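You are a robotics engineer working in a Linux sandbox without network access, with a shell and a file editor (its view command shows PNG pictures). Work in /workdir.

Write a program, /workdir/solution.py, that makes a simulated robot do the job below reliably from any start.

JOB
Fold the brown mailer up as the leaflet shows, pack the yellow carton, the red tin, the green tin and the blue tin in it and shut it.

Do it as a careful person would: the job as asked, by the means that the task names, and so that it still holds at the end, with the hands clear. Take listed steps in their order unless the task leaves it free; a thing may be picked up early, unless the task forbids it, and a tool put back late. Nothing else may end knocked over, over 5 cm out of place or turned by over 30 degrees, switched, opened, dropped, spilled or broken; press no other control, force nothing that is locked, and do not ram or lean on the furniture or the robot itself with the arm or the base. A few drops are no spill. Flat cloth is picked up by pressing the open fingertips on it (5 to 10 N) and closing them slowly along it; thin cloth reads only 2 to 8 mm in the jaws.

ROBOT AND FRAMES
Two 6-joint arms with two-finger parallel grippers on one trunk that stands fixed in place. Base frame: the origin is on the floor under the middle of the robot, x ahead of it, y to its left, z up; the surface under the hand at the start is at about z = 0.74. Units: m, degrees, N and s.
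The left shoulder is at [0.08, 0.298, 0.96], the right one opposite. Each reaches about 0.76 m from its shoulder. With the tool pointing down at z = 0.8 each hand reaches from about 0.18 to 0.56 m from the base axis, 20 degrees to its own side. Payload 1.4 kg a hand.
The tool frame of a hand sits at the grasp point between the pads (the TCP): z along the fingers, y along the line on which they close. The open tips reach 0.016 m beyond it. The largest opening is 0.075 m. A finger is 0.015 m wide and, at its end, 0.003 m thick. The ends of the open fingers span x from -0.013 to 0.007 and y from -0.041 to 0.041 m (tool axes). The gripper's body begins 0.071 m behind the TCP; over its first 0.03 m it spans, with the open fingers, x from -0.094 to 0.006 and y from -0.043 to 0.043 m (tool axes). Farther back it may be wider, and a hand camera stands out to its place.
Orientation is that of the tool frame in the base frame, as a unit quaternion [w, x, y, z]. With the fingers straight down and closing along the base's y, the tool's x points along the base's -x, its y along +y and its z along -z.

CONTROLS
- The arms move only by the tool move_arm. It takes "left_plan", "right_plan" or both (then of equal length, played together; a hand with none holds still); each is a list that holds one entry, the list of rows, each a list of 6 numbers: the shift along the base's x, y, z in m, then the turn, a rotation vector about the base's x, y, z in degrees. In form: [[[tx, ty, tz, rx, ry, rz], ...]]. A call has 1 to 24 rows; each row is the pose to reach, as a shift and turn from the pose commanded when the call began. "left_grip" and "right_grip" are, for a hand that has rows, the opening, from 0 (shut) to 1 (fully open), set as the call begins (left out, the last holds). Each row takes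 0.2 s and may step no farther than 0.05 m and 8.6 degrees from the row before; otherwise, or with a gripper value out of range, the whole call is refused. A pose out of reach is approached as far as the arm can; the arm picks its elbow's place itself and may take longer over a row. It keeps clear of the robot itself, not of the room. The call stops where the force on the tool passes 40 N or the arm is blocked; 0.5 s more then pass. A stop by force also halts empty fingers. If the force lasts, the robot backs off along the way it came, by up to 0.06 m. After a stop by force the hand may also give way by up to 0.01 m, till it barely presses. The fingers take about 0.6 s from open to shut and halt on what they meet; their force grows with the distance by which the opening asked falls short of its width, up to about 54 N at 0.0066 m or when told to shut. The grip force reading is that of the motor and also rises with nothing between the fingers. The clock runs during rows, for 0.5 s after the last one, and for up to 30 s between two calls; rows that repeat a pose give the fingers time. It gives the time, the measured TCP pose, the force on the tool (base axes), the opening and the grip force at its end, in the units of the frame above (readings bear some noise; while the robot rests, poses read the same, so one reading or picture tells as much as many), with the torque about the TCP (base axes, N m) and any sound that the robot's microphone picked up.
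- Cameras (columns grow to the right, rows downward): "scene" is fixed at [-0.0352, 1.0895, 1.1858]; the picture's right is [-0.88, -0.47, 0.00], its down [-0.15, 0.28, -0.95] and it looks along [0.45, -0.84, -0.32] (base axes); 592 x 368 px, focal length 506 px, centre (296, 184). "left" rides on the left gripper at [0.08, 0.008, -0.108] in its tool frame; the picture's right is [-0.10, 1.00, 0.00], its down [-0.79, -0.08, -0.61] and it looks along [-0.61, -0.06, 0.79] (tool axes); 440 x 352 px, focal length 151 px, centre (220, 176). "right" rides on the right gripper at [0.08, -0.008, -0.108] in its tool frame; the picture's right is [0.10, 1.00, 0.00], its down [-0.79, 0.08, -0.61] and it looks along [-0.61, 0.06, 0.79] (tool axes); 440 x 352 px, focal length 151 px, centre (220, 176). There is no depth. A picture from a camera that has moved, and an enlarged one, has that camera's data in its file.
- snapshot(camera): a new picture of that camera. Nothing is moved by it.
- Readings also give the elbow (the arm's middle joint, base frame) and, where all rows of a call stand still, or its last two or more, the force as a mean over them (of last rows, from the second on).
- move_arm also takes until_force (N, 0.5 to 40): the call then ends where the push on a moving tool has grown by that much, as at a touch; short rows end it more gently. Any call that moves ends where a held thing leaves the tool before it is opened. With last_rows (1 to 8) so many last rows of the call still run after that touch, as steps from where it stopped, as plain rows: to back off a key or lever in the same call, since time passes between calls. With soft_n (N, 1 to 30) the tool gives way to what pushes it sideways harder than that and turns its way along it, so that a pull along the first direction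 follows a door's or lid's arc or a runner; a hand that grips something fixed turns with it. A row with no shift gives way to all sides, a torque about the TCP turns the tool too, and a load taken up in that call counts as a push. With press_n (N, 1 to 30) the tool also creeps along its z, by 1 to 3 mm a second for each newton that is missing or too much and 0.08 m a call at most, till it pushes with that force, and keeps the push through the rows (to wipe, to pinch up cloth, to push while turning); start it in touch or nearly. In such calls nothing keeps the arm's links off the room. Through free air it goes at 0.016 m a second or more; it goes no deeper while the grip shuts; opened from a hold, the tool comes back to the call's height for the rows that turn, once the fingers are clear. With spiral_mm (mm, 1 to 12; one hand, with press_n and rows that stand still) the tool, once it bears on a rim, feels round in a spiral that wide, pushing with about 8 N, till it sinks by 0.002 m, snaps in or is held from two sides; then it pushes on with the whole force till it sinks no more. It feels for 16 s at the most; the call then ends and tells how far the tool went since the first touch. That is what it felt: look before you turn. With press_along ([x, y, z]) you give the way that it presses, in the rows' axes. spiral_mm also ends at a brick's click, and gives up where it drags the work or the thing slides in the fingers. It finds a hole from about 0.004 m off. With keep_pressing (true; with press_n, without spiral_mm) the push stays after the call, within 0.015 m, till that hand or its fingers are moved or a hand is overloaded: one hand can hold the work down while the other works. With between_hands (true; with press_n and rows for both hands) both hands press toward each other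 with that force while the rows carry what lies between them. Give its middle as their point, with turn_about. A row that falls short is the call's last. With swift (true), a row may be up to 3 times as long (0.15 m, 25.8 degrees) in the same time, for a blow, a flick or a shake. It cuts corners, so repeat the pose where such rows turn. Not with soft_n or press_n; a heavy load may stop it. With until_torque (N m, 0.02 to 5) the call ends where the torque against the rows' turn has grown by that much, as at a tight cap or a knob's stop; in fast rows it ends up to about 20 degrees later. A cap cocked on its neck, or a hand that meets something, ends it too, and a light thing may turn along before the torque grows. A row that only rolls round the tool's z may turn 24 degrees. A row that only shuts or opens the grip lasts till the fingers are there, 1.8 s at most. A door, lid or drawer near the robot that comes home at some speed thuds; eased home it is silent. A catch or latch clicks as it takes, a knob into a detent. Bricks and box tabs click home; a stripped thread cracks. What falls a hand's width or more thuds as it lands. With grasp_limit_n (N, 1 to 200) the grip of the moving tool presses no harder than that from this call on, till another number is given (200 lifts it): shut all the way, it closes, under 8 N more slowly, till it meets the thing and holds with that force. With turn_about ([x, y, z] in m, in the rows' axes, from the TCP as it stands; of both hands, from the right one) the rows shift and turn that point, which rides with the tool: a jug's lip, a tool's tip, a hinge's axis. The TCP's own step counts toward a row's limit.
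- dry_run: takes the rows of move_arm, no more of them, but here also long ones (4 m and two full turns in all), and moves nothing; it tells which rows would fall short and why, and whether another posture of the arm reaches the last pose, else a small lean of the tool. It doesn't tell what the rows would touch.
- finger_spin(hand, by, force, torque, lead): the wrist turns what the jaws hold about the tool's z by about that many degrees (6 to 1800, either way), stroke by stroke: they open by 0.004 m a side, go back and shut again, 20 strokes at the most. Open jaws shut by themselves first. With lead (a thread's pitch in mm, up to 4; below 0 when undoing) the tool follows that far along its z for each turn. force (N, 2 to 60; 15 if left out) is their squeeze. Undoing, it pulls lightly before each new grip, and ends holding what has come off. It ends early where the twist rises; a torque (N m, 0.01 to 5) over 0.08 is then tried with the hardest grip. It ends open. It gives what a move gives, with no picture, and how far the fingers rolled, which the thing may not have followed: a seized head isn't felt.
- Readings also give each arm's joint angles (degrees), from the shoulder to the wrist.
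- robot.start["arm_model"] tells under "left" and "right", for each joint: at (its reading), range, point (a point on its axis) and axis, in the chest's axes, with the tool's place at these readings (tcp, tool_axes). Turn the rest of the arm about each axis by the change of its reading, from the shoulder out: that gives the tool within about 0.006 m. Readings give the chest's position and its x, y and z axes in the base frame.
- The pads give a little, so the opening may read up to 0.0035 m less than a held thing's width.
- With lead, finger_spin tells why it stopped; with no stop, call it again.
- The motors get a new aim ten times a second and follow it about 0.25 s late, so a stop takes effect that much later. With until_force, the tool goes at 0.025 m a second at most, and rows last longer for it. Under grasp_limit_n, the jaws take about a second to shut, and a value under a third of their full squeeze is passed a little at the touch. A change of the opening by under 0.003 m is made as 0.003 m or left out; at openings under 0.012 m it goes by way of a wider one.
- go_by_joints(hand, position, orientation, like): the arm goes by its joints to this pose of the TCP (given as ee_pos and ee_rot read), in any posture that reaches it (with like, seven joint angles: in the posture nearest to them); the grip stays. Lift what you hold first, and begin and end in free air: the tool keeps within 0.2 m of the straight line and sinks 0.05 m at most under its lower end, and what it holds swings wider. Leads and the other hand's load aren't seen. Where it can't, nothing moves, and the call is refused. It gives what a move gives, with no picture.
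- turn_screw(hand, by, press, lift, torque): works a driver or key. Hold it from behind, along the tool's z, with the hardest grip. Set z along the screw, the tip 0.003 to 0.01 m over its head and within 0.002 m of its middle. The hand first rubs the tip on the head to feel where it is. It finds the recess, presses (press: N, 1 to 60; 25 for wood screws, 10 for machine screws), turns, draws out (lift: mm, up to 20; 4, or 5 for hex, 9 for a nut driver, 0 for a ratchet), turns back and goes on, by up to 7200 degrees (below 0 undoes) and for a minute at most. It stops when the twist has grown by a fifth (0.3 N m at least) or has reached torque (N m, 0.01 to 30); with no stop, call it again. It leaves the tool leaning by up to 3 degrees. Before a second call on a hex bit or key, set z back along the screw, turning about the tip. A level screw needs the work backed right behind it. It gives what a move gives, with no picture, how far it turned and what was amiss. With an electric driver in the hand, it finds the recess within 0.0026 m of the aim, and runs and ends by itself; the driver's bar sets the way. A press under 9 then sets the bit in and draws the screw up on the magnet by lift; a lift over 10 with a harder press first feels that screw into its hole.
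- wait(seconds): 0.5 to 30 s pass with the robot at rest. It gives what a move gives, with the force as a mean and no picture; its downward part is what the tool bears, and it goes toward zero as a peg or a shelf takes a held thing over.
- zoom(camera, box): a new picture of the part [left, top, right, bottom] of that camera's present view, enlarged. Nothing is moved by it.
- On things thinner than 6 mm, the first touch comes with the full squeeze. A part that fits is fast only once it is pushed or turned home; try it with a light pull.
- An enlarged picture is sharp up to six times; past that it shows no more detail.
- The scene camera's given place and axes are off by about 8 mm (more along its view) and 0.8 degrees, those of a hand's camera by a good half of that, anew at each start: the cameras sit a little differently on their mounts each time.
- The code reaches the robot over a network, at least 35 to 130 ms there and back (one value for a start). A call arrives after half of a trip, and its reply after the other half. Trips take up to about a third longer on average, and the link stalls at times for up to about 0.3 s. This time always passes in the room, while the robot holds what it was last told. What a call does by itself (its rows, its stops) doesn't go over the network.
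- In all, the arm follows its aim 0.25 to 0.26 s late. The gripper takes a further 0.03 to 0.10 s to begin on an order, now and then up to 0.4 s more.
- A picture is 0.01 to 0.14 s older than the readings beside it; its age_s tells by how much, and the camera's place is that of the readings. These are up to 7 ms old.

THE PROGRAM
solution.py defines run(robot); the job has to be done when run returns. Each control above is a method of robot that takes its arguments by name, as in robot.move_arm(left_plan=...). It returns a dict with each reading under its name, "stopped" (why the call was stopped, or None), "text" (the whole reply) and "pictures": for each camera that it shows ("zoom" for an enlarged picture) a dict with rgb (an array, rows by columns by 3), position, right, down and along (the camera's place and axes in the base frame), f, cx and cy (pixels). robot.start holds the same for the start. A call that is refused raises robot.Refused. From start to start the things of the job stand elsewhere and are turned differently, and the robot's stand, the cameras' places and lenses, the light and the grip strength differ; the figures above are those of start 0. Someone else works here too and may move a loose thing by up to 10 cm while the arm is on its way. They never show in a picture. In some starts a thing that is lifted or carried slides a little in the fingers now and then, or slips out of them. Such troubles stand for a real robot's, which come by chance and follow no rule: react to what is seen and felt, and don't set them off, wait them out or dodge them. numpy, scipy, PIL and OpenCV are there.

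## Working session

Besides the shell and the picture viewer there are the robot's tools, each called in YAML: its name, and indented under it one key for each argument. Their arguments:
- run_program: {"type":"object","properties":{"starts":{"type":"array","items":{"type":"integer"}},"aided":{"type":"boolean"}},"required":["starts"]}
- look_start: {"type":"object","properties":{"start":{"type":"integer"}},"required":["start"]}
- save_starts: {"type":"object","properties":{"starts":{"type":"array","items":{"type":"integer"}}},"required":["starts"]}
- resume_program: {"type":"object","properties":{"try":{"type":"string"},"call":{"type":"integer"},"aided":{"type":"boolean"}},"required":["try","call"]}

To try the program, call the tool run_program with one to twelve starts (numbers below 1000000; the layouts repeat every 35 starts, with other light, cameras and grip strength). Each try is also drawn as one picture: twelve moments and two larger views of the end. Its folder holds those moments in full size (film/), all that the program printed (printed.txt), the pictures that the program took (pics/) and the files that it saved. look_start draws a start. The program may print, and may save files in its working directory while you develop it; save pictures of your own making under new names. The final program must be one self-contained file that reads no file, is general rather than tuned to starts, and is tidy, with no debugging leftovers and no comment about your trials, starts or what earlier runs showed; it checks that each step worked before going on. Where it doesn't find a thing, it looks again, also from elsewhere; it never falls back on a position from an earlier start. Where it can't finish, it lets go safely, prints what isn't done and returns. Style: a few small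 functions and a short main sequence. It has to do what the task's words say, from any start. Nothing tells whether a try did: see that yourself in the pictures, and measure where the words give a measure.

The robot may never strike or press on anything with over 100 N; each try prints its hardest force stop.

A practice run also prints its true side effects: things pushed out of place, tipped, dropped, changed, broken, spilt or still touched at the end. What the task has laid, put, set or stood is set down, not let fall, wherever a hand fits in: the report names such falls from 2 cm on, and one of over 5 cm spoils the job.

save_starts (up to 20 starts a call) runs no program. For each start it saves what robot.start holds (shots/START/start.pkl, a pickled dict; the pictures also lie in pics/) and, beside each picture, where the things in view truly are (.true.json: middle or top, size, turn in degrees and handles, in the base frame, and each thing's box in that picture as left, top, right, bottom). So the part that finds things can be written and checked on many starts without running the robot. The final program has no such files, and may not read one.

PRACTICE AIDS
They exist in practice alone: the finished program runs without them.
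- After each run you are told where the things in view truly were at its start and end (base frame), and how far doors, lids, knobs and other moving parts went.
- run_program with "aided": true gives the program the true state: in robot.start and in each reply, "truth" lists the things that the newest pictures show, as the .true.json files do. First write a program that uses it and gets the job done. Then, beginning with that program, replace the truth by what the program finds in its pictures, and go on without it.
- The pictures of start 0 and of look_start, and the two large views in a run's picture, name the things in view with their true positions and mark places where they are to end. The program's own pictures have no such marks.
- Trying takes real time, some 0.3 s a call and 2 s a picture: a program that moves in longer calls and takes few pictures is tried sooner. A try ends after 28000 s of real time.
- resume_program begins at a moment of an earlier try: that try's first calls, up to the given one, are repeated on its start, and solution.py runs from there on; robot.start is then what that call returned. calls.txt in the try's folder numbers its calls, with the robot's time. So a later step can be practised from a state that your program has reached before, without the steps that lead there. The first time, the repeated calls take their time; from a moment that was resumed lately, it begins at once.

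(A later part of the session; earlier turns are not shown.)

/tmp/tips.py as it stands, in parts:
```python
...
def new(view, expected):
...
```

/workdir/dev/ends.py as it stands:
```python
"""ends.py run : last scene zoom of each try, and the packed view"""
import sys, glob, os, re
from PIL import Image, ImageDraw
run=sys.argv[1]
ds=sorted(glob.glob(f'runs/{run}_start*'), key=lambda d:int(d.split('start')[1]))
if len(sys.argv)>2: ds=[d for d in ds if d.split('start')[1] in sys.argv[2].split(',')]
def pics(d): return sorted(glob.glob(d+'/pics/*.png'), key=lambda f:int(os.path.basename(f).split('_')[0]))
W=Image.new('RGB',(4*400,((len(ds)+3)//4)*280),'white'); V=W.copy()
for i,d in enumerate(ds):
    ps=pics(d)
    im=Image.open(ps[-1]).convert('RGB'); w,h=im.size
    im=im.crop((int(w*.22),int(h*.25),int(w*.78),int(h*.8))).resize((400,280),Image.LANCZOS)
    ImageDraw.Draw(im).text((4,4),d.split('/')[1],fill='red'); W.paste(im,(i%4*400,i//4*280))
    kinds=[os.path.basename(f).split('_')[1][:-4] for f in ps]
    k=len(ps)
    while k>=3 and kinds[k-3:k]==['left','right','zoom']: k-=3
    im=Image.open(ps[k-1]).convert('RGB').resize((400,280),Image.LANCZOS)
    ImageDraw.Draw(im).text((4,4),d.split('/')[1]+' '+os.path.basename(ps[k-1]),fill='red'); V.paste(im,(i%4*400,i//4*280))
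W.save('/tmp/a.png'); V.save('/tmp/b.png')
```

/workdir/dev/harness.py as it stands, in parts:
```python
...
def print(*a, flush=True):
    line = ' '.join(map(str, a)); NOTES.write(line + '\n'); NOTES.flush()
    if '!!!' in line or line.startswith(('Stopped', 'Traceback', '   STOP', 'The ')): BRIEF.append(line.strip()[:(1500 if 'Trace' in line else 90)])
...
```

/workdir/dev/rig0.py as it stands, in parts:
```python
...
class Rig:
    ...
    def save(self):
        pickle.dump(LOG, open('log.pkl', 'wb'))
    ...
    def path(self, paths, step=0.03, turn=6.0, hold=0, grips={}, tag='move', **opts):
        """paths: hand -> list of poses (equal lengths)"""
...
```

```bash
cd /workdir && python3 dev/ends.py 113 && ls runs/113_start33 && ls runs/113_start33/pics | tail -70 | tr '\n' ' '
```

```text
calls.txt
film
film.png
pics
printed.txt
solution.py
743_right.json 743_right.png 744_zoom.json 744_zoom.png 774_left.json 774_left.png 775_right.json 775_right.png 776_zoom.json 776_zoom.png 780_left.json 780_left.png 781_right.json 781_right.png 782_zoom.json 782_zoom.png 834_left.json 834_left.png 835_right.json 835_right.png 836_zoom.json 836_zoom.png 840_left.json 840_left.png 841_right.json 841_right.png 842_zoom.json 842_zoom.png 866_left.json 866_left.png 867_right.json 867_right.png 868_zoom.json 868_zoom.png 872_left.json 872_left.png 873_right.json 873_right.png 874_zoom.json 874_zoom.png 896_left.json 896_left.png 897_right.json 897_right.png 898_zoom.json 898_zoom.png 902_left.json 902_left.png 903_right.json 903_right.png 904_zoom.json 904_zoom.png 935_left.json 935_left.png 936_right.json 936_right.png 937_zoom.json 937_zoom.png 940_left.json 940_left.png 941_right.json 941_right.png 942_zoom.json 942_zoom.png 953_left.json 953_left.png 954_right.json 954_right.png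 955_zoom.json 955_zoom.png 
```

View /tmp/a.png

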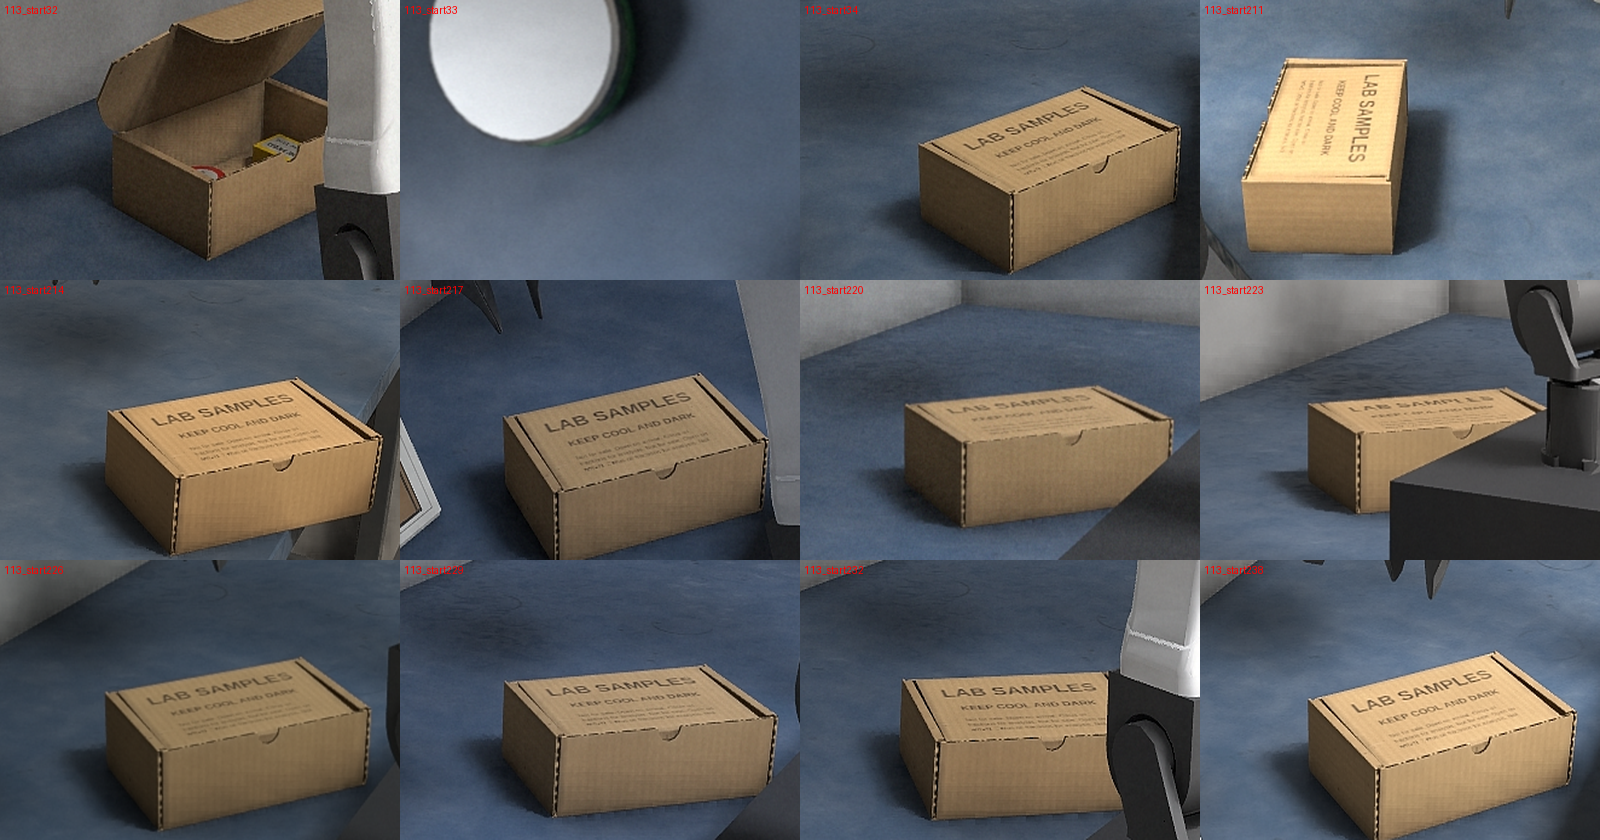

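View /tmp/b.png

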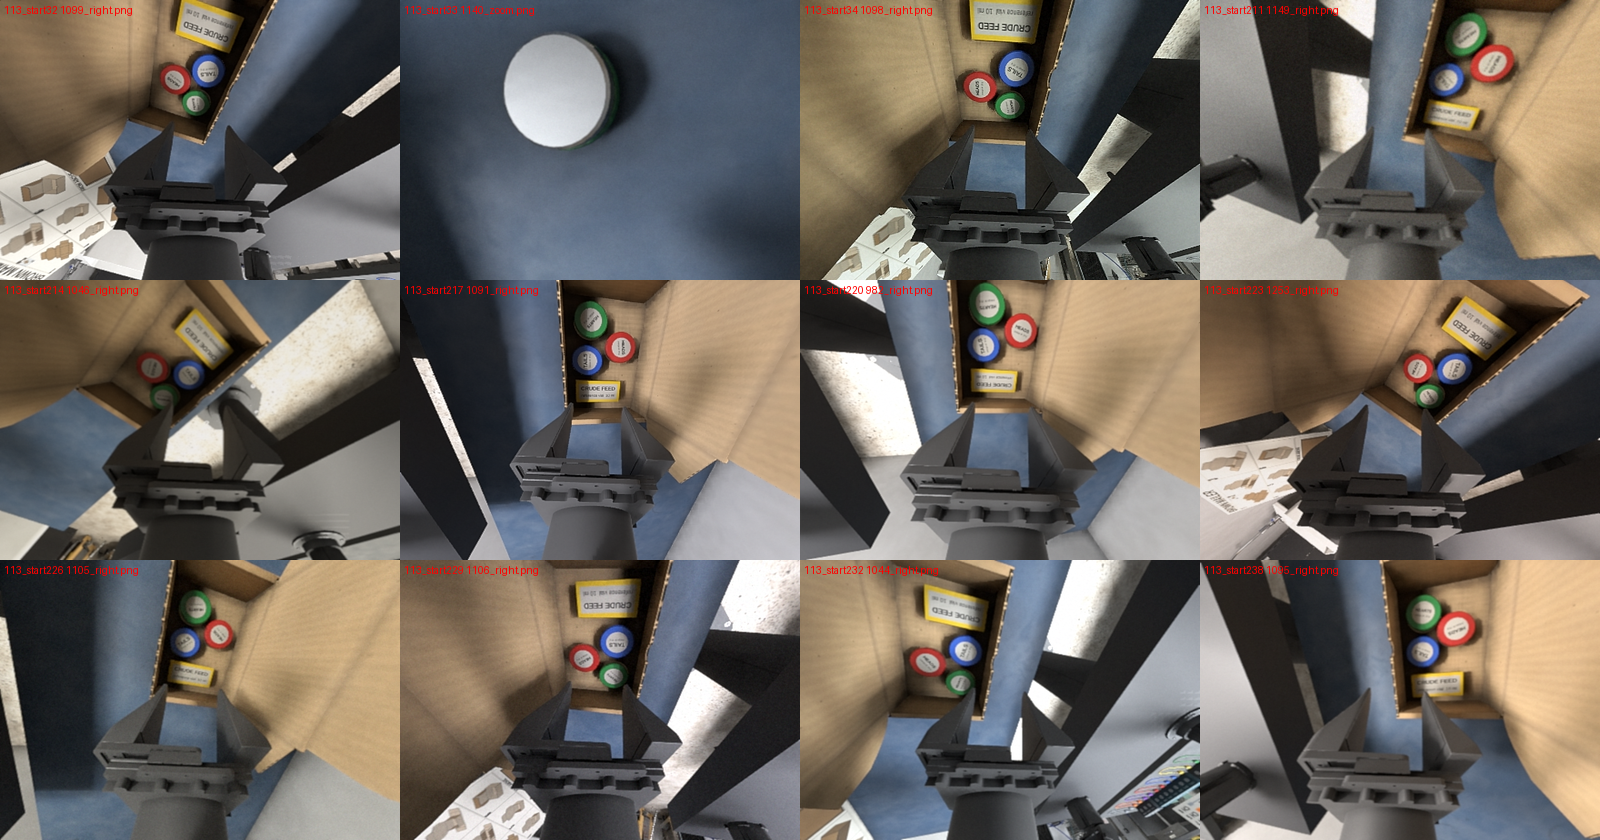

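```bash
cd /workdir && cat src/75_goods.py src/86_steps.py src/88_main.py
```

```text
# ---------------------------------------------------------------- moving the goods

PAD = np.array([-0.001, 0, 0.008])
LOOKOUTS = np.array([(0.4, 0.33, 0), (0.36, 0.55, 0), (0.55, 0.25, 0), (0.3, 0.1, 0)]) + TABLE * Z
PACKED = {'yellow carton': (-0.008, -0.058), 'red tin': (0.02, 0.025), 'green tin': (-0.027, 0.055), 'blue tin': (-0.027, -0.004)}


def ring(middle, radius):
    return middle + radius * np.c_[COMPASS, np.zeros(len(COMPASS))]


def locate(cell, names, first=None):
    """Find items in a hand's picture; failing that, look from other places."""
    arms, missing = sorted(cell.arms.values(), key=lambda arm: arm is not first), list(names)
    for arm, lookout in [(arm, None) for arm in arms] + [(arm, at) for at in LOOKOUTS for arm in arms]:
        if lookout is not None:
            cell.park(cell.other(arm))
            cell.look_at(arm, ring(lookout * [1, arm.side, 1], 0.2), lookout * [0.7, arm.side, 1] + 0.36 * Z)
        view = cell.view(arm)
        missing = [name for name in missing if not cell.spot(arm, view, name)]
        if lookout is not None or arm is arms[-1]:
            missing = [name for name in missing if not look_closer(cell, view, name)]
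        if not missing:
            return
    raise Failed(f'the {missing[0]} is nowhere to be seen')


def look_closer(cell, view, name):
    """Look from close by, past the robot's plate, at an item that half shows in this view. Tells whether it is there."""
    item, miss = find_item(view, name)
    if miss > 0.025:
        return False
    foot = item.place[:3, 3]
    arm = cell.arms['left' if foot[1] > 0 else 'right']
    cell.park(cell.other(arm))
    cell.look_at(arm, ring(foot, 0.05), foot + [0.6 * (0.42 - foot[0]), 0, 0.19])
    return cell.spot(arm, cell.view(arm), name)


def grasp_ways(cell, arm, item, hold, places, gap, rolls, start=None):
    """The best way down to the item at one of these places (pairs of cost and pose), however it may be turned there."""
    spins, ways = pose(R=[rot(Z, spin) for spin in range(0, 360, 15 if item.round else 180)]), []
    for roll, (cost, place) in itertools.product(rolls, places):
        tools = place @ spins @ turn_about(-np.sign(roll) * item.size[1] / 2 * Y, X, roll) @ hold
        swings = np.abs(arm.joints_for(tools) - arm.joints_for(tools if start is None else start)).max(1)
        ways += [(cost + abs(roll) / 4 + max(swing - 60, 0) / 60, [moved(tool, rise * Z) for rise in (0.075, 0.04, 0)])
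                 for tool, swing in zip(tools, swings)]
    return rank(cell, arm, ways, [cell.mailer] * 3, gap, ignored=flat_panels([cell.mailer]), beside=cell.other(arm).parked_balls())


def plan_move(cell, name, targets):
    """The strokes that take an item and that put it at one of the targets; both None where there is no way."""
    item, plans = cell.items.pop(name), []
    for pitch, cost in {0: 0, -12: 0.2, -24: 0.5, -33: 1, -42: 1.5, 12: 1, 24: 2}.items():
        R = rot(Y, pitch) @ DOWN
        hold = pose((0.014 + abs(pitch) / 18000) * Z - R @ PAD, R)
        for arm in cell.arms.values():
            if not plans or max(plan[0] for plan in plans) < 23.5 - cost:
                plans += [(take.score + put.score - cost, take, put)
                          for take in grasp_ways(cell, arm, item, hold, [(0, item.place)], item.size[1] + 0.02, (0, -10, 10))
                          for put in grasp_ways(cell, arm, item, hold, targets, item.size[1], (0, -7, 7, -14, 14), take.tools[0])]
    cell.items[name] = item
    return max(plans, key=lambda plan: plan[0], default=[None] * 3)[1:]


def nudge_ways(cell, name):
    """Ways to slide an item toward the middle of a hand's reach, with the shut fingertips on its top."""
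    item, strokes = cell.items.pop(name), []
    foot, shifts = item.place[:3, 3], ring(0, 0.06)[::2]
    room = [other.distance(foot + shifts) for other in cell.items.values()] + [cell.mailer.clearance(foot + shifts), cell.room_at(foot + shifts)]
    turns = [(leaning(lean, toward, spin), cost) for lean, toward, spin, cost in choices(near(30, 15, 2, 0.3), near(0, 45, 4, 0), near(0, 45, 4, 0))]
    for arm in cell.arms.values():
        costs = 100 * np.linalg.norm((foot + shifts - [0.38, 0.3 * arm.side, TABLE]) * [1, 0.3, 1], axis=1) + 200 * np.maximum(0.045 - np.min(room, 0), 0)
        ways = [(costs[i] + cost, moved(touch(R, foot + item.size * Z + shifts[i] / 6, Z), [0.01 * Z - 0.03 * R[:, 2], 0 * Z, shifts[i], shifts[i] + 0.03 * Z]))
                for i in np.argsort(costs)[:5] for R, cost in turns]
        strokes += rank(cell, arm, ways, [cell.mailer] * 4, beside=cell.other(arm).parked_balls())
    cell.items[name] = item
    return strokes


def hover(cell, name, arm, tools, gap):
    """Come over an item through these poses, and find it anew. Tells whether it still lies about where it did."""
    planned = cell.items[name].place
    for first in (True, False):
        cell.park(cell.other(arm))
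        cell.travel(arm, tools[0], gap)
        cell.follow(arm, tools[-1:], pace=0.012, rest=1)
        if first:
            locate(cell, [name], arm)
        if not within(planned, cell.items[name].place, 0.012, 181):
            return False
        if within(arm.tool, tools[-1], 0.02, 10) and within(cell.other(arm).tool, cell.other(arm).parked, 0.02, 5):
            break
    return True


def nudge(cell, name):
    """Slide an item that no grasp reaches to a better place."""
    stroke, planned = max(nudge_ways(cell, name), key=lambda way: way.score, default=None), cell.items[name].place
    if stroke is None:
        raise Failed(f'the {name} is out of reach')
    if hover(cell, name, stroke.arm, stroke.tools[:1], 0):
        arm, tools = stroke.arm, moved(stroke.tools, offset(planned, cell.items[name].place)[:3])
        cell.follow(arm, [moved(tools[1], 0.008 * Z)], rest=1)
        cell.settle(arm)
        arm.push = -5 * Z
        cell.follow(arm, tools[1:2], pace=0.004, rest=1)
        cell.follow(arm, tools[2:3], pace=0.005, rest=1)
        let_go(cell, arm, 0.03 * Z)
        locate(cell, [name], arm)


def lower(cell, arm, tool):
    """Come straight down to a pose. Tells whether the hand got there."""
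    try:
        cell.follow(arm, [moved(tool, 0.026 * Z)], pace=0.012, rest=1)
        cell.settle(arm)
        if not cell.follow(arm, [moved(tool, 0.006 * Z)], pace=0.006, rest=1) or distance(arm.tool, arm.aim)[0] > 0.007:
            return False
        cell.make_up(arm, most=0.5)
        return cell.follow(arm, [tool], pace=0.004, rest=1)
    except Failed:
        return False


def take_item(cell, name, targets):
    """Grasp an item where it now lies and lift it. Returns the stroke that puts it down, or None if that failed."""
    take, put = plan_move(cell, name, targets)
    if take is None:
        return nudge(cell, name)
    arm, planned = take.arm, cell.items[name]
    stayed, item = hover(cell, name, arm, take.tools[:2], planned.size[1] + 0.022), cell.items[name]
    turn = 0 if item.round else (offset(planned.place, item.place)[5] + 90) % 180 - 90
    if not stayed or abs(turn) > 10:
        return None
    tool = pose(item.place[:3, 3], rot(Z, turn)) @ moved(take.tools[2], -planned.place[:3, 3])
    cell.follow(arm, [moved(tool, 0.04 * Z)])
    if lower(cell, arm, tool):
        cell.follow(arm, [tool], grip=0, rest=5, grasp_limit_n=20)
        if holds(arm, item):
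            del cell.items[name]
            arm.load = np.array([[*apply(inv(tool) @ item.place, item.size * [x, 0, 0.5]), 0.022] for x in (-0.25, 0.25)])
            cell.follow(arm, [moved(tool, 0.06 * Z)], pace=0.012)
            return put
    release(cell, arm, item)
    return None


def holds(arm, item):
    return abs(arm.gap - item.size[1] + 0.001) < 0.004


def release(cell, arm, item):
    cell.follow(arm, [arm.aim], grip=item.size[1] + 0.007, rest=3, grasp_limit_n=200)
    arm.load = np.zeros((0, 4))
    cell.follow(arm, [moved(arm.aim, 0.075 * Z)], pace=0.012)


def set_down(cell, put, item):
    """Carry an item to its place for as long as it stays in the jaws, let go, and see where it lies."""
    arm = put.arm
    if holds(arm, item):
        cell.travel(arm, put.tools[0])
    if holds(arm, item):
        lower(cell, arm, moved(put.tools[2], -0.001 * Z))
    spot = np.r_[apply(arm.aim, PAD)[:2], TABLE + 0.016]
    release(cell, arm, item)
    cell.look_at(arm, ring(spot, 0.036), spot + [-0.04, 0, 0.228])
    locate(cell, [item.name], arm)


def back_off(cell):
    """Set down what a hand holds, and take the hands back from whatever they are at."""
    for arm in cell.arms.values():
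        if len(arm.load):
            lower(cell, arm, moved(arm.tool, (TABLE + 0.008 - arm.tip[2]) * Z))
            arm.load = np.zeros((0, 4))
        if cell.gaps(arm, arm.q[None])[0] < 0.02:
            withdraw(cell, arm)


def move_item(cell, name, targets, arrived):
    """Bring an item to one of the targets, till it is seen at a point that counts as arrived."""
    for _ in range(8):
        item = cell.items[name]
        try:
            put = take_item(cell, name, targets)
            if put is None:
                continue
            set_down(cell, put, item)
        except Failed:
            back_off(cell)
            locate(cell, [name])
        if arrived(cell.items[name].place[:3, 3]):
            return
    raise Failed(f'the {name} could not be put in its place')


def clear_away(cell, shapes):
    """Set aside the goods that the mailer would meet as it goes through these shapes. Tells whether there were any."""
    def in_the_way(points, margin):
        room = np.array([shape.clearance(points) for shape in shapes])
        return (room.min(0) < np.minimum(room[0] - 0.004, margin - 0.02)) | (room[-1] < margin)

    names = [name for name, item in cell.items.items() if in_the_way(item.place[:3, 3], 0.08)]
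    for name in names:
        spots = np.array([(x, y, TABLE) for x in np.arange(0.26, 0.52, 0.04) for y in np.arange(-0.64, 0.62, 0.04)])
        room = [cell.items[other].distance(spots) for other in cell.items.keys() - {name}] + [shapes[0].clearance(spots), cell.room_at(spots)]
        spots = spots[cell.borne(spots, 0.05) & (np.min(room, 0) > 0.07) & ~in_the_way(spots, 0.1) & (np.abs(spots[:, 1] + 0.08) > 0.41)]
        costs = 10 * np.linalg.norm(spots - cell.items[name].place[:3, 3], axis=1) + 10 * np.abs(spots[:, 0] - 0.36)
        move_item(cell, name, [(costs[i] - costs.min(), on_table(*spots[i, :2], yaw)) for i in np.argsort(costs)[:4]
                               for yaw in ((0,) if cell.items[name].round else (0, 45, 90, 135))], lambda point: not in_the_way(point, 0.08))
    return bool(names)


def inside(mailer, point):
    return PANELS['base'].beyond(apply(inv(mailer.place), point)) < -0.015


def spots_inside(cell, name):
    """Free places for an item in the box, as near as may be to the one that leaves room for the others."""
    steps, (length, width, _) = np.arange(-40, 41) * 0.003, GOODS[name]
    spots = np.array(sorted(itertools.product(steps, steps, [CARD]), key=np.linalg.norm)) + [*PACKED[name], 0]
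    ends = spots + np.array([1, -1])[:, None, None] * (length - width) / 2 * X
    room = [other.distance(apply(cell.mailer.place, ends)) for other in cell.items.values() if other.name != name]
    spots = spots[((np.min(room, 0) > width / 2 + 0.002) & (np.abs(ends) < [0.034, 0.062, 1]).all(-1)).all(0)][:30:6]
    if not len(spots):
        raise Failed(f'there is no room in the box for the {name}')
    return [(1200 * np.linalg.norm(spot - spots[0]), cell.mailer.place @ pose(spot)) for spot in spots]


def not_packed(cell):
    """The goods that neither hand sees in the box."""
    missing, middle = list(GOODS), cell.mailer.place[:3, 3]
    for arm in sorted(cell.arms.values(), key=lambda arm: np.linalg.norm(arm.tip - middle)):
        if missing:
            cell.park(cell.other(arm))
            cell.look_at(arm, ring(middle, 0.06), middle + [-0.03, 0.03 * arm.side, 0.25])
            view = cell.view(arm)
            found = {name: find_item(view, name) for name in missing}
            missing = [name for name, (item, miss) in found.items() if miss > 0.025 or not inside(cell.mailer, item.place[:3, 3])]
    return missing


# ---------------------------------------------------------------- the steps of the leaflet

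class Fold:
    """One step: the hands and strokes that can do it, the other hand's hold, and the crease angles that it leaves.

    It has worked where the first of these creases stands within the span. A step that serves another is due whenever that one is.
    """

    def __init__(self, what, hands, ways, play, hold, leaves, span, serves=None):
        self.what, self.hands, self.ways, self.play, self.hold = what, hands, ways, play, hold
        self.leaves, self.span, self.serves = leaves, span, serves

    def angle(self, mailer):
        return mailer.angles[next(iter(self.leaves))]

    def stands(self, cell):
        return self.span[0] <= self.angle(cell.mailer) <= self.span[1]

    def due(self, cell):
        return self.serves.due(cell) if self.serves else not self.stands(cell)

    def plan(self, cell):
        """The best stroke with its hold, and their score; None where there is no way."""
        strokes, plans = [stroke for name in self.hands for stroke in self.ways(cell, cell.arms[name])], []
        for stroke in sorted(strokes, key=lambda stroke: -stroke.score):
            if self.hold is None:
                return stroke.score, stroke, None
            if not plans or stroke.score + 6 > max(plan[0] for plan in plans):
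                plans += [(stroke.score + hold.score, stroke, hold)
                          for hold in self.hold.ways(cell, cell.other(stroke.arm), stroke.shapes, stroke.balls())]
        return max(plans, key=lambda plan: plan[0], default=None)

    def do(self, cell, stroke, hold):
        """Play the stroke, clear the hands away, and look at what came of it. Tells whether it has worked."""
        busy, played = (hold or stroke).arm, False
        cell.park(cell.other(busy))
        try:
            if hold:
                self.hold.take(cell, hold)
                busy = stroke.arm
            self.play(cell, stroke)
            played = True
        except Failed:
            withdraw(cell, busy)
        if hold and busy is stroke.arm:
            self.hold.leave(cell, hold.arm)
        was, leaves = cell.mailer.angles, {name: a for name, a in self.leaves.items() if name not in cell.locked}
        spans = {name: (was[name] - 12, was[name] + 40) for name in HINGES if name in cell.loose and 'wing' in name}
        spans |= {name: (min(a, was[name]) - 12, max(a, was[name]) + 12) for name, a in leaves.items()}
        cell.mailer = cell.mailer.folded(leaves if played else {})
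        cell.inspect(spans)
        return played and self.stands(cell)


class Pry(Fold):
    """A step that only has to get a panel's edge off the table, by whichever crease."""

    def __init__(self, name, width, alongs, roll, force, rest, least):
        super().__init__('pry up the ' + name, SIDE, partial(pry_ways, name=name, width=width, alongs=alongs, best=roll),
                         partial(pry_up, force=force), None, {name: rest}, (least, 360))

    def angle(self, mailer):
        return sum(mailer.angles[name] for name in lineage(*self.leaves))


class Raise(Fold):
    """A step that has to leave a side half up, and its upper part bent over."""

    def __init__(self, side):
        super().__init__(f'raise the {side} side', [side], side_raise_ways, raise_side,
                         Press((0, -0.02, 0.02), SIDE[side] * np.array([-0.03, -0.06, 0])), side_angles(side, 50, 50, 24), (35, 100))

    def angle(self, mailer):
        outer, top, inner = (mailer.angles[name] for name in self.leaves)
        return min(outer, top + inner - 10)


class Latch(Fold):
    """A step that rolls a side over till its tabs are heard to click, which fixes its ears and the end walls too."""

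    def __init__(self, side, hold):
        leaves = dict.fromkeys([side + part for part in (' outer', ' top', ' inner', ' front ear', ' back ear')] + ['front', 'back'], 90)
        super().__init__(f'roll over the {side} side', [side], side_roll_ways, partial(roll_side, hold=hold), hold, leaves, (80, 100))

    def due(self, cell):
        return not cell.locked.issuperset(self.leaves)

    def do(self, cell, stroke, hold):
        if not super().do(cell, stroke, hold) or cell.clicks < 2:
            return False
        cell.mailer, cell.clicks = cell.mailer.folded(self.leaves), 0
        cell.locked |= set(self.leaves)
        cell.loose -= cell.locked
        return True


def ear(side, end, far=155, serves=None):
    """An ear has to stand square: farther out it would jam the side wall as that comes up."""
    return Fold(f'turn in the {side} {end} ear', [side], partial(ear_ways, end=end, far=far), partial(sweep, free=2, back=4, lag=0.01),
                Press((0, -0.02, 0.02), SIDE[side] * np.array([0, -0.03, -0.06])), {f'{side} {end} ear': 90, end: 84}, (62, 120), serves)


def straight_wing(side):
    name = side + ' wing'
    return Fold(f'straighten the {name}', [side], partial(flap_ways, name=name, points={(0.205, 0.127): 0}, far={name: -24}, rest={name: -2}),
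                turn_flap, Press((0, -0.02, 0.02), SIDE[side] * np.array([-0.06, -0.03, -0.15])), {name: -2}, (-20, 10))


def wing(side):
    return Fold(f'fold the {side} wing', [side], wing_ways, partial(squeeze_flap, back=4), Pinch(), {side + ' wing': 93}, (84, 112))


END_WALLS = [
    Pry('right wing', 0.0568, near(0.017, 0.012, 1, 2), 42, 21, 17, 9),
    Pry('front', 0.0646, {-0.05: 0, 0.05: 0, -0.075: 2, 0.075: 2}, 50, 27, 26, 10),
    Fold('fold up the front wall', SIDE, front_wall_ways, partial(sweep, free=2, back=5, most=1.3, way=Z, seconds=25),
         Press((0.04, 0.055), (0, -0.04, 0.04)), {'front': 87, 'left front ear': -20, 'right front ear': -20}, (81, 105)),
    Fold('lift the lid', ['right'], lid_lift_ways, partial(sweep, free=3, back=2, way=Z),
         Press((0, -0.015), (0.03, 0.06, 0)), {'back': 50, 'lid': 4, 'right wing': 25}, (36, 105)),
    Fold('fold up the back wall', ['right'], back_wall_ways, partial(sweep, free=2, back=5, most=1.3, seconds=25),
         Press((0, 0.02, -0.02), (0.19, 0.205)), {'back': 88, 'right wing': 20, 'left wing': 0, 'left back ear': -17, 'right back ear': -17}, (81, 105)),
    straight_wing('right')]
RAISING = {side: Raise(side) for side in SIDE}
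SIDE_WALLS = [
    *[Pry(side + ' inner', 0.0643, {0: 0, -0.008: 1}, 42, 24, 18, 7) for side in SIDE],
    *[ear(side, end) for side in SIDE for end in ('back', 'front')], *map(straight_wing, SIDE),
    Fold('draw the end walls upright', ['right'], upright_ways, draw_upright, None, {'front': 88, 'back': 88}, (80, 105), RAISING['left']),
    RAISING['left'], Latch('left', RAISING['left'].hold),
    *[ear('right', end, 148, RAISING['right']) for end in ('back', 'front')],
    RAISING['right'], Latch('right', Pinch())]
FLAPS = [
    Fold('fold the tuck', SIDE, partial(flap_ways, name='tuck', points={(0.278, 0.06): 0, (0.278, 0.04): 1, (0.278, 0.02): 2},
                                        far={'tuck': 105, 'lid': -40}, rest={'tuck': 62, 'lid': 8}), turn_flap,
         Pinch(), {'tuck': 62, 'lid': -3}, (48, 115)),
    Fold('crimp the tuck', SIDE, crimp_ways, partial(squeeze_flap, back=6), None, {'tuck': 82, 'lid': 4}, (72, 115)),
    wing('left'), wing('right')]
LID = [Fold('shut the lid', SIDE, shut_ways, shut_lid, None, {'lid': 90, 'tuck': 90}, (84, 100))]


# ---------------------------------------------------------------- the job

def places(xs, ys, yaws):
    """Places for the mailer, the best first; the arguments are families of values with costs."""
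    return [on_table(x, y, yaw) for x, y, yaw, _ in sorted(choices(xs, ys, yaws), key=lambda mix: mix[-1])]


def next_stop(cell, goal):
    """Where the mailer can slide to on its way to the goal: the goal itself, a place short of the leaflet, or None."""
    def free(start, end):
        room = [cell.room_at(shape.rim()).min() for shape in cell.mailer.at(start).slid(end, 9)]
        return min(room) > min(room[0] - 0.004, 0.012) and room[-1] > 0.012 and cell.borne(end[:3, 3], 0.07)

    here, way = cell.mailer.place, offset(cell.mailer.place, goal)
    shares = sorted(itertools.product((1, 0.6, 0.3, 0), (1, 1.4), (1, 0.5, 0)), key=lambda share: np.abs(np.subtract(share, 1)).sum())
    stops = (shifted(here, way * [x, y, 0, 0, 0, yaw]) for x, y, yaw in shares)
    return next((stop for stop in stops if free(stop, goal) and free(here, stop)), None) if free(goal, goal) else None


def rehearse(cell, folds, place):
    """How many of these folds could be done in turn with the mailer at this place and the goods out of the way."""
    stage = copy.copy(cell)
    stage.mailer, stage.items, stage.variety = cell.mailer.at(place), {}, 0
    for count, fold in enumerate(folds):
        if fold.due(stage):
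            if fold.plan(stage) is None:
                return count
            stage.mailer = stage.mailer.folded(fold.leaves)
    return len(folds)


def choose_place(cell, folds, candidates):
    """The number of the first place at which all of these folds can be done, or else the most of them."""
    counts = {}
    for number, place in enumerate(candidates):
        if next_stop(cell, place) is not None:
            counts[number] = rehearse(cell, folds, place)
            if counts[number] == len(folds) or len(counts) > 8 and any(counts.values()):
                break
    if not any(counts.values()):
        raise Failed(f'there is no room to {folds[0].what}')
    return max(counts, key=counts.get)


def bring(cell, goal):
    """Slide the mailer to a place, with the goods out of its way."""
    for _ in range(6):
        stop = next_stop(cell, goal)
        if stop is not None and clear_away(cell, cell.mailer.slid(stop, 7) + [cell.mailer.at(goal)]):
            cell.inspect()
        if stop is None or within(cell.mailer.place, goal, 0.012, 3):
            return
        ways, play = (pull_ways, pull) if cell.mailer.angles['left outer'] > 80 else (drag_ways, drag)
        paths = (cell.mailer.slid(blend(cell.mailer.place, stop, share), 7) for share in (1, 0.6, 0.3))
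        strokes = next(filter(None, (ways(cell, shapes) for shapes in paths)), None)
        if strokes is None:
            return
        try:
            play(cell, strokes)
            cell.mailer = strokes[0].shapes[-1]
        except Failed:
            back_off(cell)
        cell.inspect()


def attempt(cell, fold, place, plan):
    """Try a fold once, by this plan or else after bringing the mailer to this place. Tells whether it has worked."""
    try:
        if not plan:
            bring(cell, place)
            plan = fold.plan(cell)
        return bool(plan) and fold.do(cell, *plan[1:])
    except Failed:
        back_off(cell)
        cell.inspect()
        return False


def work(cell, folds, candidates):
    """Do these folds in turn, moving the mailer where it leaves no room; after a failure, go over them anew in other ways."""
    number, place, failures, untried = 0, None, [0] * len(folds), [list(candidates) for _ in folds]
    while number < len(folds):
        fold, cell.variety = folds[number], min(3 * failures[number], 9)
        if fold.due(cell):
            stay = place is not None and within(cell.mailer.place, place, 0.03, 10) and failures[number] not in (4, 6)
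            plan = stay and fold.plan(cell)
            if not plan:
                place = untried[number].pop(choose_place(cell, folds[number:], untried[number]))
            if not attempt(cell, fold, place, plan):
                failures[number] += 1
                if failures[number] > 7:
                    raise Failed(f'the hands did not manage to {fold.what}')
                number = -1
        number += 1
    cell.variety = 0


def find_things(cell):
    calibrate(cell)
    locate(cell, GOODS)
    cell.inspect()


def fold_walls(cell):
    work(cell, END_WALLS, places({0.39: 0, 0.41: 1, 0.37: 1, 0.355: 3}, {-0.1: 0, -0.06: 0.6, -0.14: 0.5, -0.18: 2}, {-42: 0, -50: 0.7, -36: 1.2}))
    work(cell, SIDE_WALLS, places({0.39: 0, 0.405: 1.5, 0.375: 1.4, 0.35: 3}, near(-0.07, 0.04, 3, 0.5), {1: 0, 8: 1.5, -7: 2, 16: 4}))


def pack(cell):
    missing = list(GOODS)
    for _ in range(3):
        for name in missing:
            move_item(cell, name, spots_inside(cell, name), partial(inside, cell.mailer))
        missing = not_packed(cell)
        if not missing:
            cell.items = {}
            return cell.inspect()
        locate(cell, missing)
    raise Failed(f'the {missing[0]} does not stay in the box')


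def shut(cell):
    work(cell, FLAPS, places(near(0.36, 0.02, 2, 1), near(-0.07, 0.04, 2, 0.5), near(0, 12, 1, 1.5)) + [cell.mailer.place])
    work(cell, LID, places(near(0.36, 0.02, 2, 1), {-0.03: 0, -0.07: 0.5, -0.11: 2}, {-40: 0, -50: 0.7, -30: 1.2}))


def let_be(cell):
    """Let go of everything, and bring the hands clear as far as may be."""
    try:
        back_off(cell)
        for arm in cell.arms.values():
            cell.park(arm)
    except Failed:
        print('The hands could not be brought clear.')


JOB = {'finding the things': find_things, 'folding the mailer': fold_walls, 'packing it': pack, 'shutting it': shut}


def run(robot):
    cell, left = Cell(robot), list(JOB)
    try:
        for step in JOB.values():
            step(cell)
            left.pop(0)
    except (Failed, robot.Refused) as why:
        print(f'Stopped, as {why}. Not done: {", ".join(left)}.')
        if cell.mailer is not None:
            let_be(cell)
```

View /workdir/runs/113_start32/film.png

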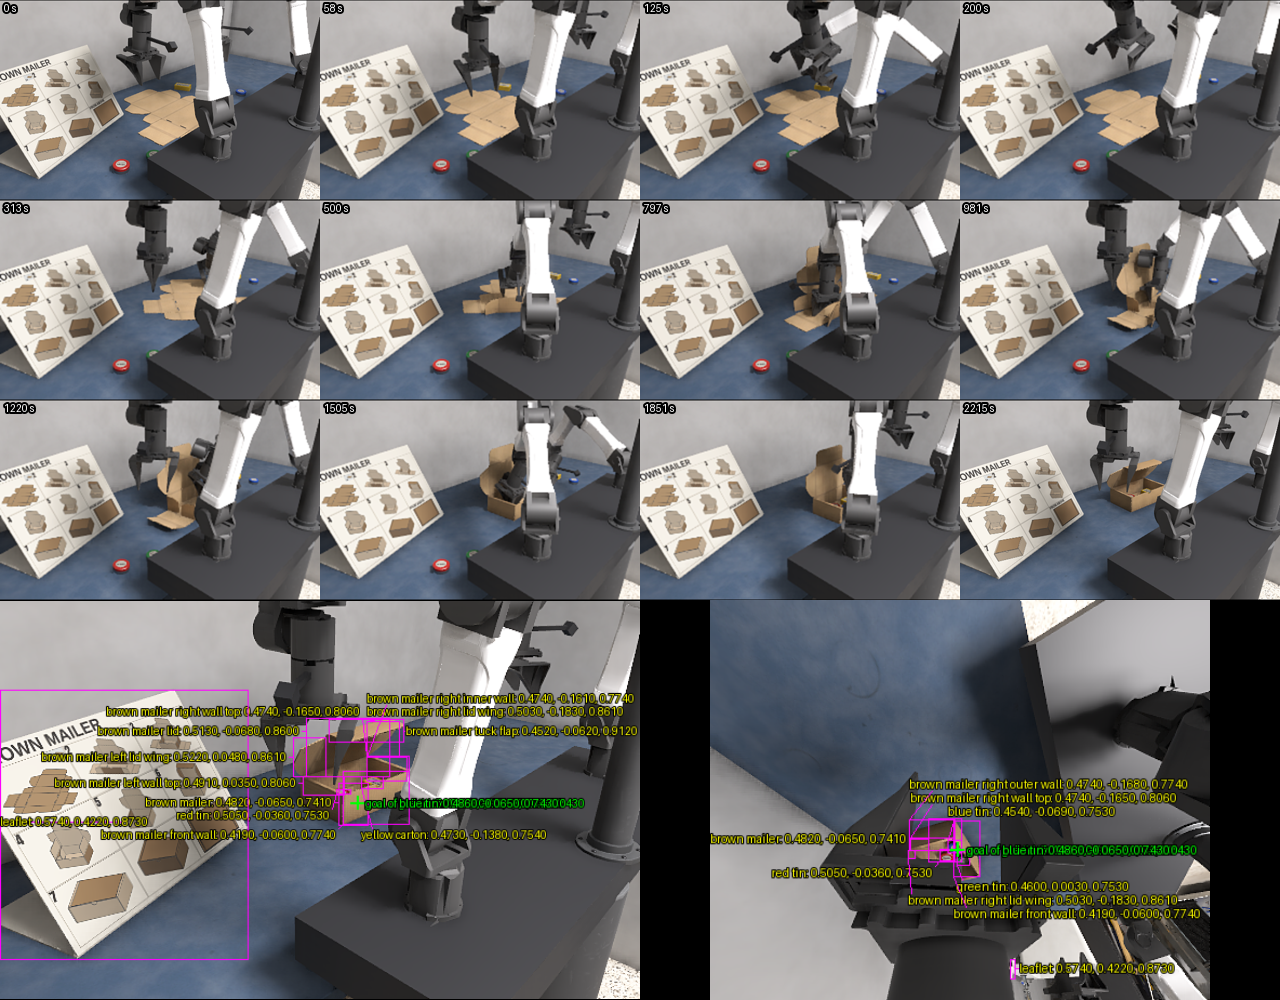

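```bash
cd /workdir && sed -n '985,1080p' runs/113_start33/calls.txt | cut -c1-170; ls runs/113_start33/pics | grep png | sort -n | tail -45 | tr '\n' ' '
```

```text
985 1808.8 s move_arm
986 1810.9 s move_arm
987 1814.9 s move_arm
988 1815.0 s snapshot
989 1815.2 s zoom
990 1820.1 s move_arm
991 1821.6 s move_arm
992 1821.7 s snapshot
993 1821.9 s zoom
994 1822.8 s move_arm
995 1824.0 s move_arm
996 1825.1 s move_arm
997 1826.2 s move_arm
998 1827.2 s move_arm
999 1828.9 s move_arm
1000 1830.2 s move_arm
1001 1833.6 s move_arm
1002 1835.5 s move_arm
1003 1836.6 s move_arm
1004 1842.3 s move_arm
1005 1844.2 s move_arm
1006 1846.2 s move_arm
1007 1850.5 s move_arm
1008 1850.7 s snapshot
1009 1850.8 s snapshot
1010 1856.6 s move_arm
1011 1857.7 s move_arm
1012 1857.8 s snapshot
1013 1860.7 s move_arm
1014 1864.2 s move_arm
1015 1864.3 s snapshot
1016 1867.6 s move_arm
1017 1870.4 s move_arm
1018 1870.6 s snapshot
1019 1870.7 s zoom
1020 1874.2 s move_arm
1021 1874.3 s snapshot
1022 1874.5 s zoom
1023 1877.6 s move_arm
1024 1879.5 s move_arm
1025 1879.6 s snapshot
1026 1881.3 s move_arm
1027 1885.1 s move_arm
1028 1885.3 s snapshot
1029 1888.9 s move_arm
1030 1892.2 s move_arm
1031 1892.3 s snapshot
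1032 1895.2 s move_arm
1033 1899.7 s move_arm
1034 1899.8 s snapshot
1035 1900.0 s zoom
1036 1903.3 s move_arm
1037 1903.5 s snapshot
1038 1906.0 s move_arm
1039 1911.0 s move_arm
1040 1911.1 s snapshot
1041 1911.3 s snapshot
1042 1911.5 s snapshot
1043 1916.3 s move_arm
1044 1919.6 s move_arm
1045 1919.7 s snapshot
1046 1922.8 s move_arm
1047 1925.2 s move_arm
1048 1925.4 s snapshot
1049 1927.7 s move_arm
1050 1931.1 s move_arm
1051 1931.2 s snapshot
1052 1931.4 s zoom
1053 1935.9 s move_arm
1054 1936.1 s snapshot
1055 1939.2 s move_arm
1056 1941.4 s move_arm
1057 1941.5 s snapshot
1058 1943.6 s move_arm
1059 1947.7 s move_arm
1060 1947.8 s snapshot
1061 1951.7 s move_arm
1062 1956.6 s move_arm
1063 1956.8 s snapshot
1064 1961.5 s move_arm
1065 1965.5 s move_arm
1066 1965.7 s snapshot
1067 1969.6 s move_arm
1068 1975.1 s move_arm
1069 1975.2 s snapshot
1070 1975.4 s zoom
1071 1980.8 s move_arm
1072 1983.6 s move_arm
1073 1983.7 s snapshot
1074 1983.9 s zoom
1075 1986.6 s move_arm
954_right.png 955_zoom.png 1001_left.png 1002_right.png 1003_zoom.png 1007_right.png 1008_zoom.png 1027_right.png 1028_zoom.png 1033_left.png 1034_zoom.png 1052_left.png 1053_zoom.png 1056_left.png 1057_zoom.png 1073_left.png 1074_right.png 1077_left.png 1080_right.png 1083_left.png 1084_zoom.png 1086_left.png 1087_zoom.png 1090_right.png 1093_left.png 1096_right.png 1099_left.png 1100_zoom.png 1102_left.png 1105_right.png 1106_left.png 1107_right.png 1110_left.png 1113_right.png 1116_left.png 1117_zoom.png 1120_left.png 1123_right.png 1126_left.png 1129_right.png 1132_left.png 1135_right.png 1136_zoom.png 1139_left.png 1140_zoom.png 
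```

```bash
cd /workdir && cat > /tmp/s.py <<'E'
import sys,glob,os
from PIL import Image, ImageDraw
d,lo,hi=sys.argv[1],int(sys.argv[2]),int(sys.argv[3])
kinds=sys.argv[4].split(',') if len(sys.argv)>4 else None
ps=[p for p in sorted(glob.glob(f'runs/{d}/pics/*.png'),key=lambda f:int(os.path.basename(f).split('_')[0])) if lo<=int(os.path.basename(p).split('_')[0])<=hi and (not kinds or any(k in os.path.basename(p) for k in kinds))]
n=6; W=Image.new('RGB',(n*300,((len(ps)+n-1)//n)*240),'white')
for i,p in enumerate(ps):
    im=Image.open(p).convert('RGB').resize((300,240),Image.LANCZOS); ImageDraw.Draw(im).text((3,3),os.path.basename(p),fill='red'); W.paste(im,(i%n*300,i//n*240))
W.save(sys.argv[5] if len(sys.argv)>5 else '/tmp/a.png'); print(len(ps))
E
python3 /tmp/s.py 113_start32 1099 2000 left,right,zoom /tmp/a.png; python3 /tmp/s.py 113_start33 1027 1087 left,right,zoom /tmp/b.png; cat src/85_closing.py
```

```text
58
16


# ---------------------------------------------------------------- shutting

def astride(R, point, toward, gap):
    """The pose with the tip of one pad at a point, and the other pad a gap away on this side of it."""
    return pose(point - R @ (TIP - np.sign(R[:, 1] @ toward) * gap / 2 * Y), R)


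def wing_ways(cell, arm, bend=154, radius=0.037):
    """Ways to push a wing round with one finger, and to squeeze it toward the lid, which the other finger backs.

    At first the lid gives way under the push, and the finger has to go that much farther.
    """
    mailer, name = cell.mailer, arm.name + ' wing'
    rest, back = mailer.angles[name], -mailer.way('lid', Z)
    bends = np.r_[rest - 14, np.linspace(rest, 90, 4), 110, 128, 144, bend]
    shapes = [mailer.folded({name: max(a, rest)}) for a in bends]
    gives = np.interp(bends, [rest, rest + 30, 60, 100], [0, 0.01, 0.012, 0])
    points = [mailer.folded({name: a}).point(name, -0.02, radius, -CARD / 2 - 0.003 * (a < 70)) - give * back for a, give in zip(bends, gives)]
    gaps = [0.05 if a <= 90 else (mailer.point('lid', 0, 0, -CARD / 2) - point) @ back + max(130 - a, 0) / 4000 for a, point in zip(bends, points)]
    ways = []
    for lean, toward, spin, cost in choices(near(65, 10, 2, 0.7), {90: 0, 82: 1.5, 98: 1.5, 74: 5}, {90: 0, -90: 0}):
        R = mailer.place[:3, :3] @ leaning(lean, arm.side * toward, spin)
        ways.append((cost, [astride(R, point, back, gap) for point, gap in zip(points, gaps)]))
    return rank(cell, arm, ways, shapes, gaps, [name, 'lid'], count=3, depth=0.075)


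def squeeze_flap(cell, stroke, back):
    """Play a stroke that ends in a squeeze, stay there while the crease sets, and go some poses back."""
    approach(cell, stroke)
    arm, steps = stroke.arm, list(zip(stroke.tools, stroke.gaps))
    for tool, gap in steps[1:] + steps[-1:]:
        cell.shove(arm, [tool], 0.6, grip=gap, pace=0.005, rest=1)
    cell.robot.wait(seconds=8)
    for tool, gap in steps[::-1][1:back + 1]:
        cell.follow(arm, [tool], grip=gap)
    let_go(cell, arm, -0.04 * arm.tool[:3, 2])


def wedge(mailer, steps):
    """The shapes with lid and tuck as they are and then at these angles, the front fingertip's places, and the ways to the rear one."""
    lid, tuck = mailer.angles['lid'], mailer.angles['tuck']
    steps = [(lid, tuck), (lid, tuck), (max(lid, 18), tuck + 8)] + [(max(a, lid), b) for a, b in steps]
    shapes = [mailer.folded({'lid': a, 'tuck': b}) for a, b in steps]
    on_tuck, on_lid = (np.array([shape.point(name, 0, out, -CARD / 2) for shape in shapes]) for name, out in (('tuck', 0.04), ('lid', 0.085)))
    chords = on_lid - on_tuck
    chords[:2] = chords[2] + 0.004 * unit(chords[2])
    return shapes, on_tuck, chords


def rank_wedge(cell, arm, shapes, on_tuck, chords, alongs, leans, depth):
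    crease, gaps, ways = cell.mailer.way('lid', Y), np.linalg.norm(chords, axis=1), []
    for along, lean, spin, cost in choices(alongs, leans, {1: 0, -1: 0}):
        path = []
        for point, across, gap in zip(on_tuck, unit(chords), gaps):
            z = rot(across, -arm.side * lean) @ np.cross(crease, across)
            path.append(astride(axes(z, np.cross(spin * across, z)), point + arm.side * along * crease, across, gap))
        ways.append((cost, [moved(path[0], 0.02 * unit(np.cross(chords[0], crease)))] + path[1:]))
    return rank(cell, arm, ways, shapes, gaps, ['lid', 'tuck', 'front', arm.name + ' wing'], count=3, depth=depth)


def crimp_ways(cell, arm):
    """Ways to take lid and tuck between the jaws and to squeeze them together, so that the tuck stays square by itself."""
    steps = [(20, 88), (20, 105), (16, 122), (12, 138)]
    return rank_wedge(cell, arm, *wedge(cell.mailer, steps), near(0.05, 0.012, 1, 1), near(60, 6, 4, 0.5), 0.075)


def shut_ways(cell, arm):
    """Ways to take lid and tuck between the jaws, to squeeze the tuck in, and to bring the lid down with the rear finger."""
    steps = [(20, 108), (40, 108), (60, 108), (71, 106), (73, 100), (77, 97), (84, 93), (89, 90)]
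    shapes, on_tuck, chords = wedge(cell.mailer, steps)
    loose = [gap * cell.mailer.way('base', [cosd(slope), 0, sind(slope)]) for gap, slope in ((0.05, 16), (0.052, 0), (0.056, -6), (0.056, -8))]
    on_tuck[-4:], chords[-4:] = on_tuck[-4:] + chords[-4:] - loose, loose
    first = -3 if cell.mailer.angles['lid'] > 70 else 0
    return rank_wedge(cell, arm, shapes[first:], on_tuck[first:], chords[first:], near(0, 0.02, 2, 1), near(0, 12, 3, 1), 0.02)


def shut_lid(cell, stroke):
    approach(cell, stroke)
    arm, tools = stroke.arm, stroke.tools
    for tool, gap in zip(tools[1:], stroke.gaps[1:]):
        cell.shove(arm, [tool], 0.6, grip=gap, pace=0.005, rest=1)
    rear = np.sign(tools[-1][:3, 1] @ cell.mailer.way('base', X)) * Y
    arm.lead, arm.push, arm.push_at = arm.lead / 2, -10 * Z, TIP + arm.gap / 2 * rear
    cell.follow(arm, tools[-1:], rest=2)
    cell.robot.wait(seconds=30)
    let_go(cell, arm, 0.06 * Z)
```

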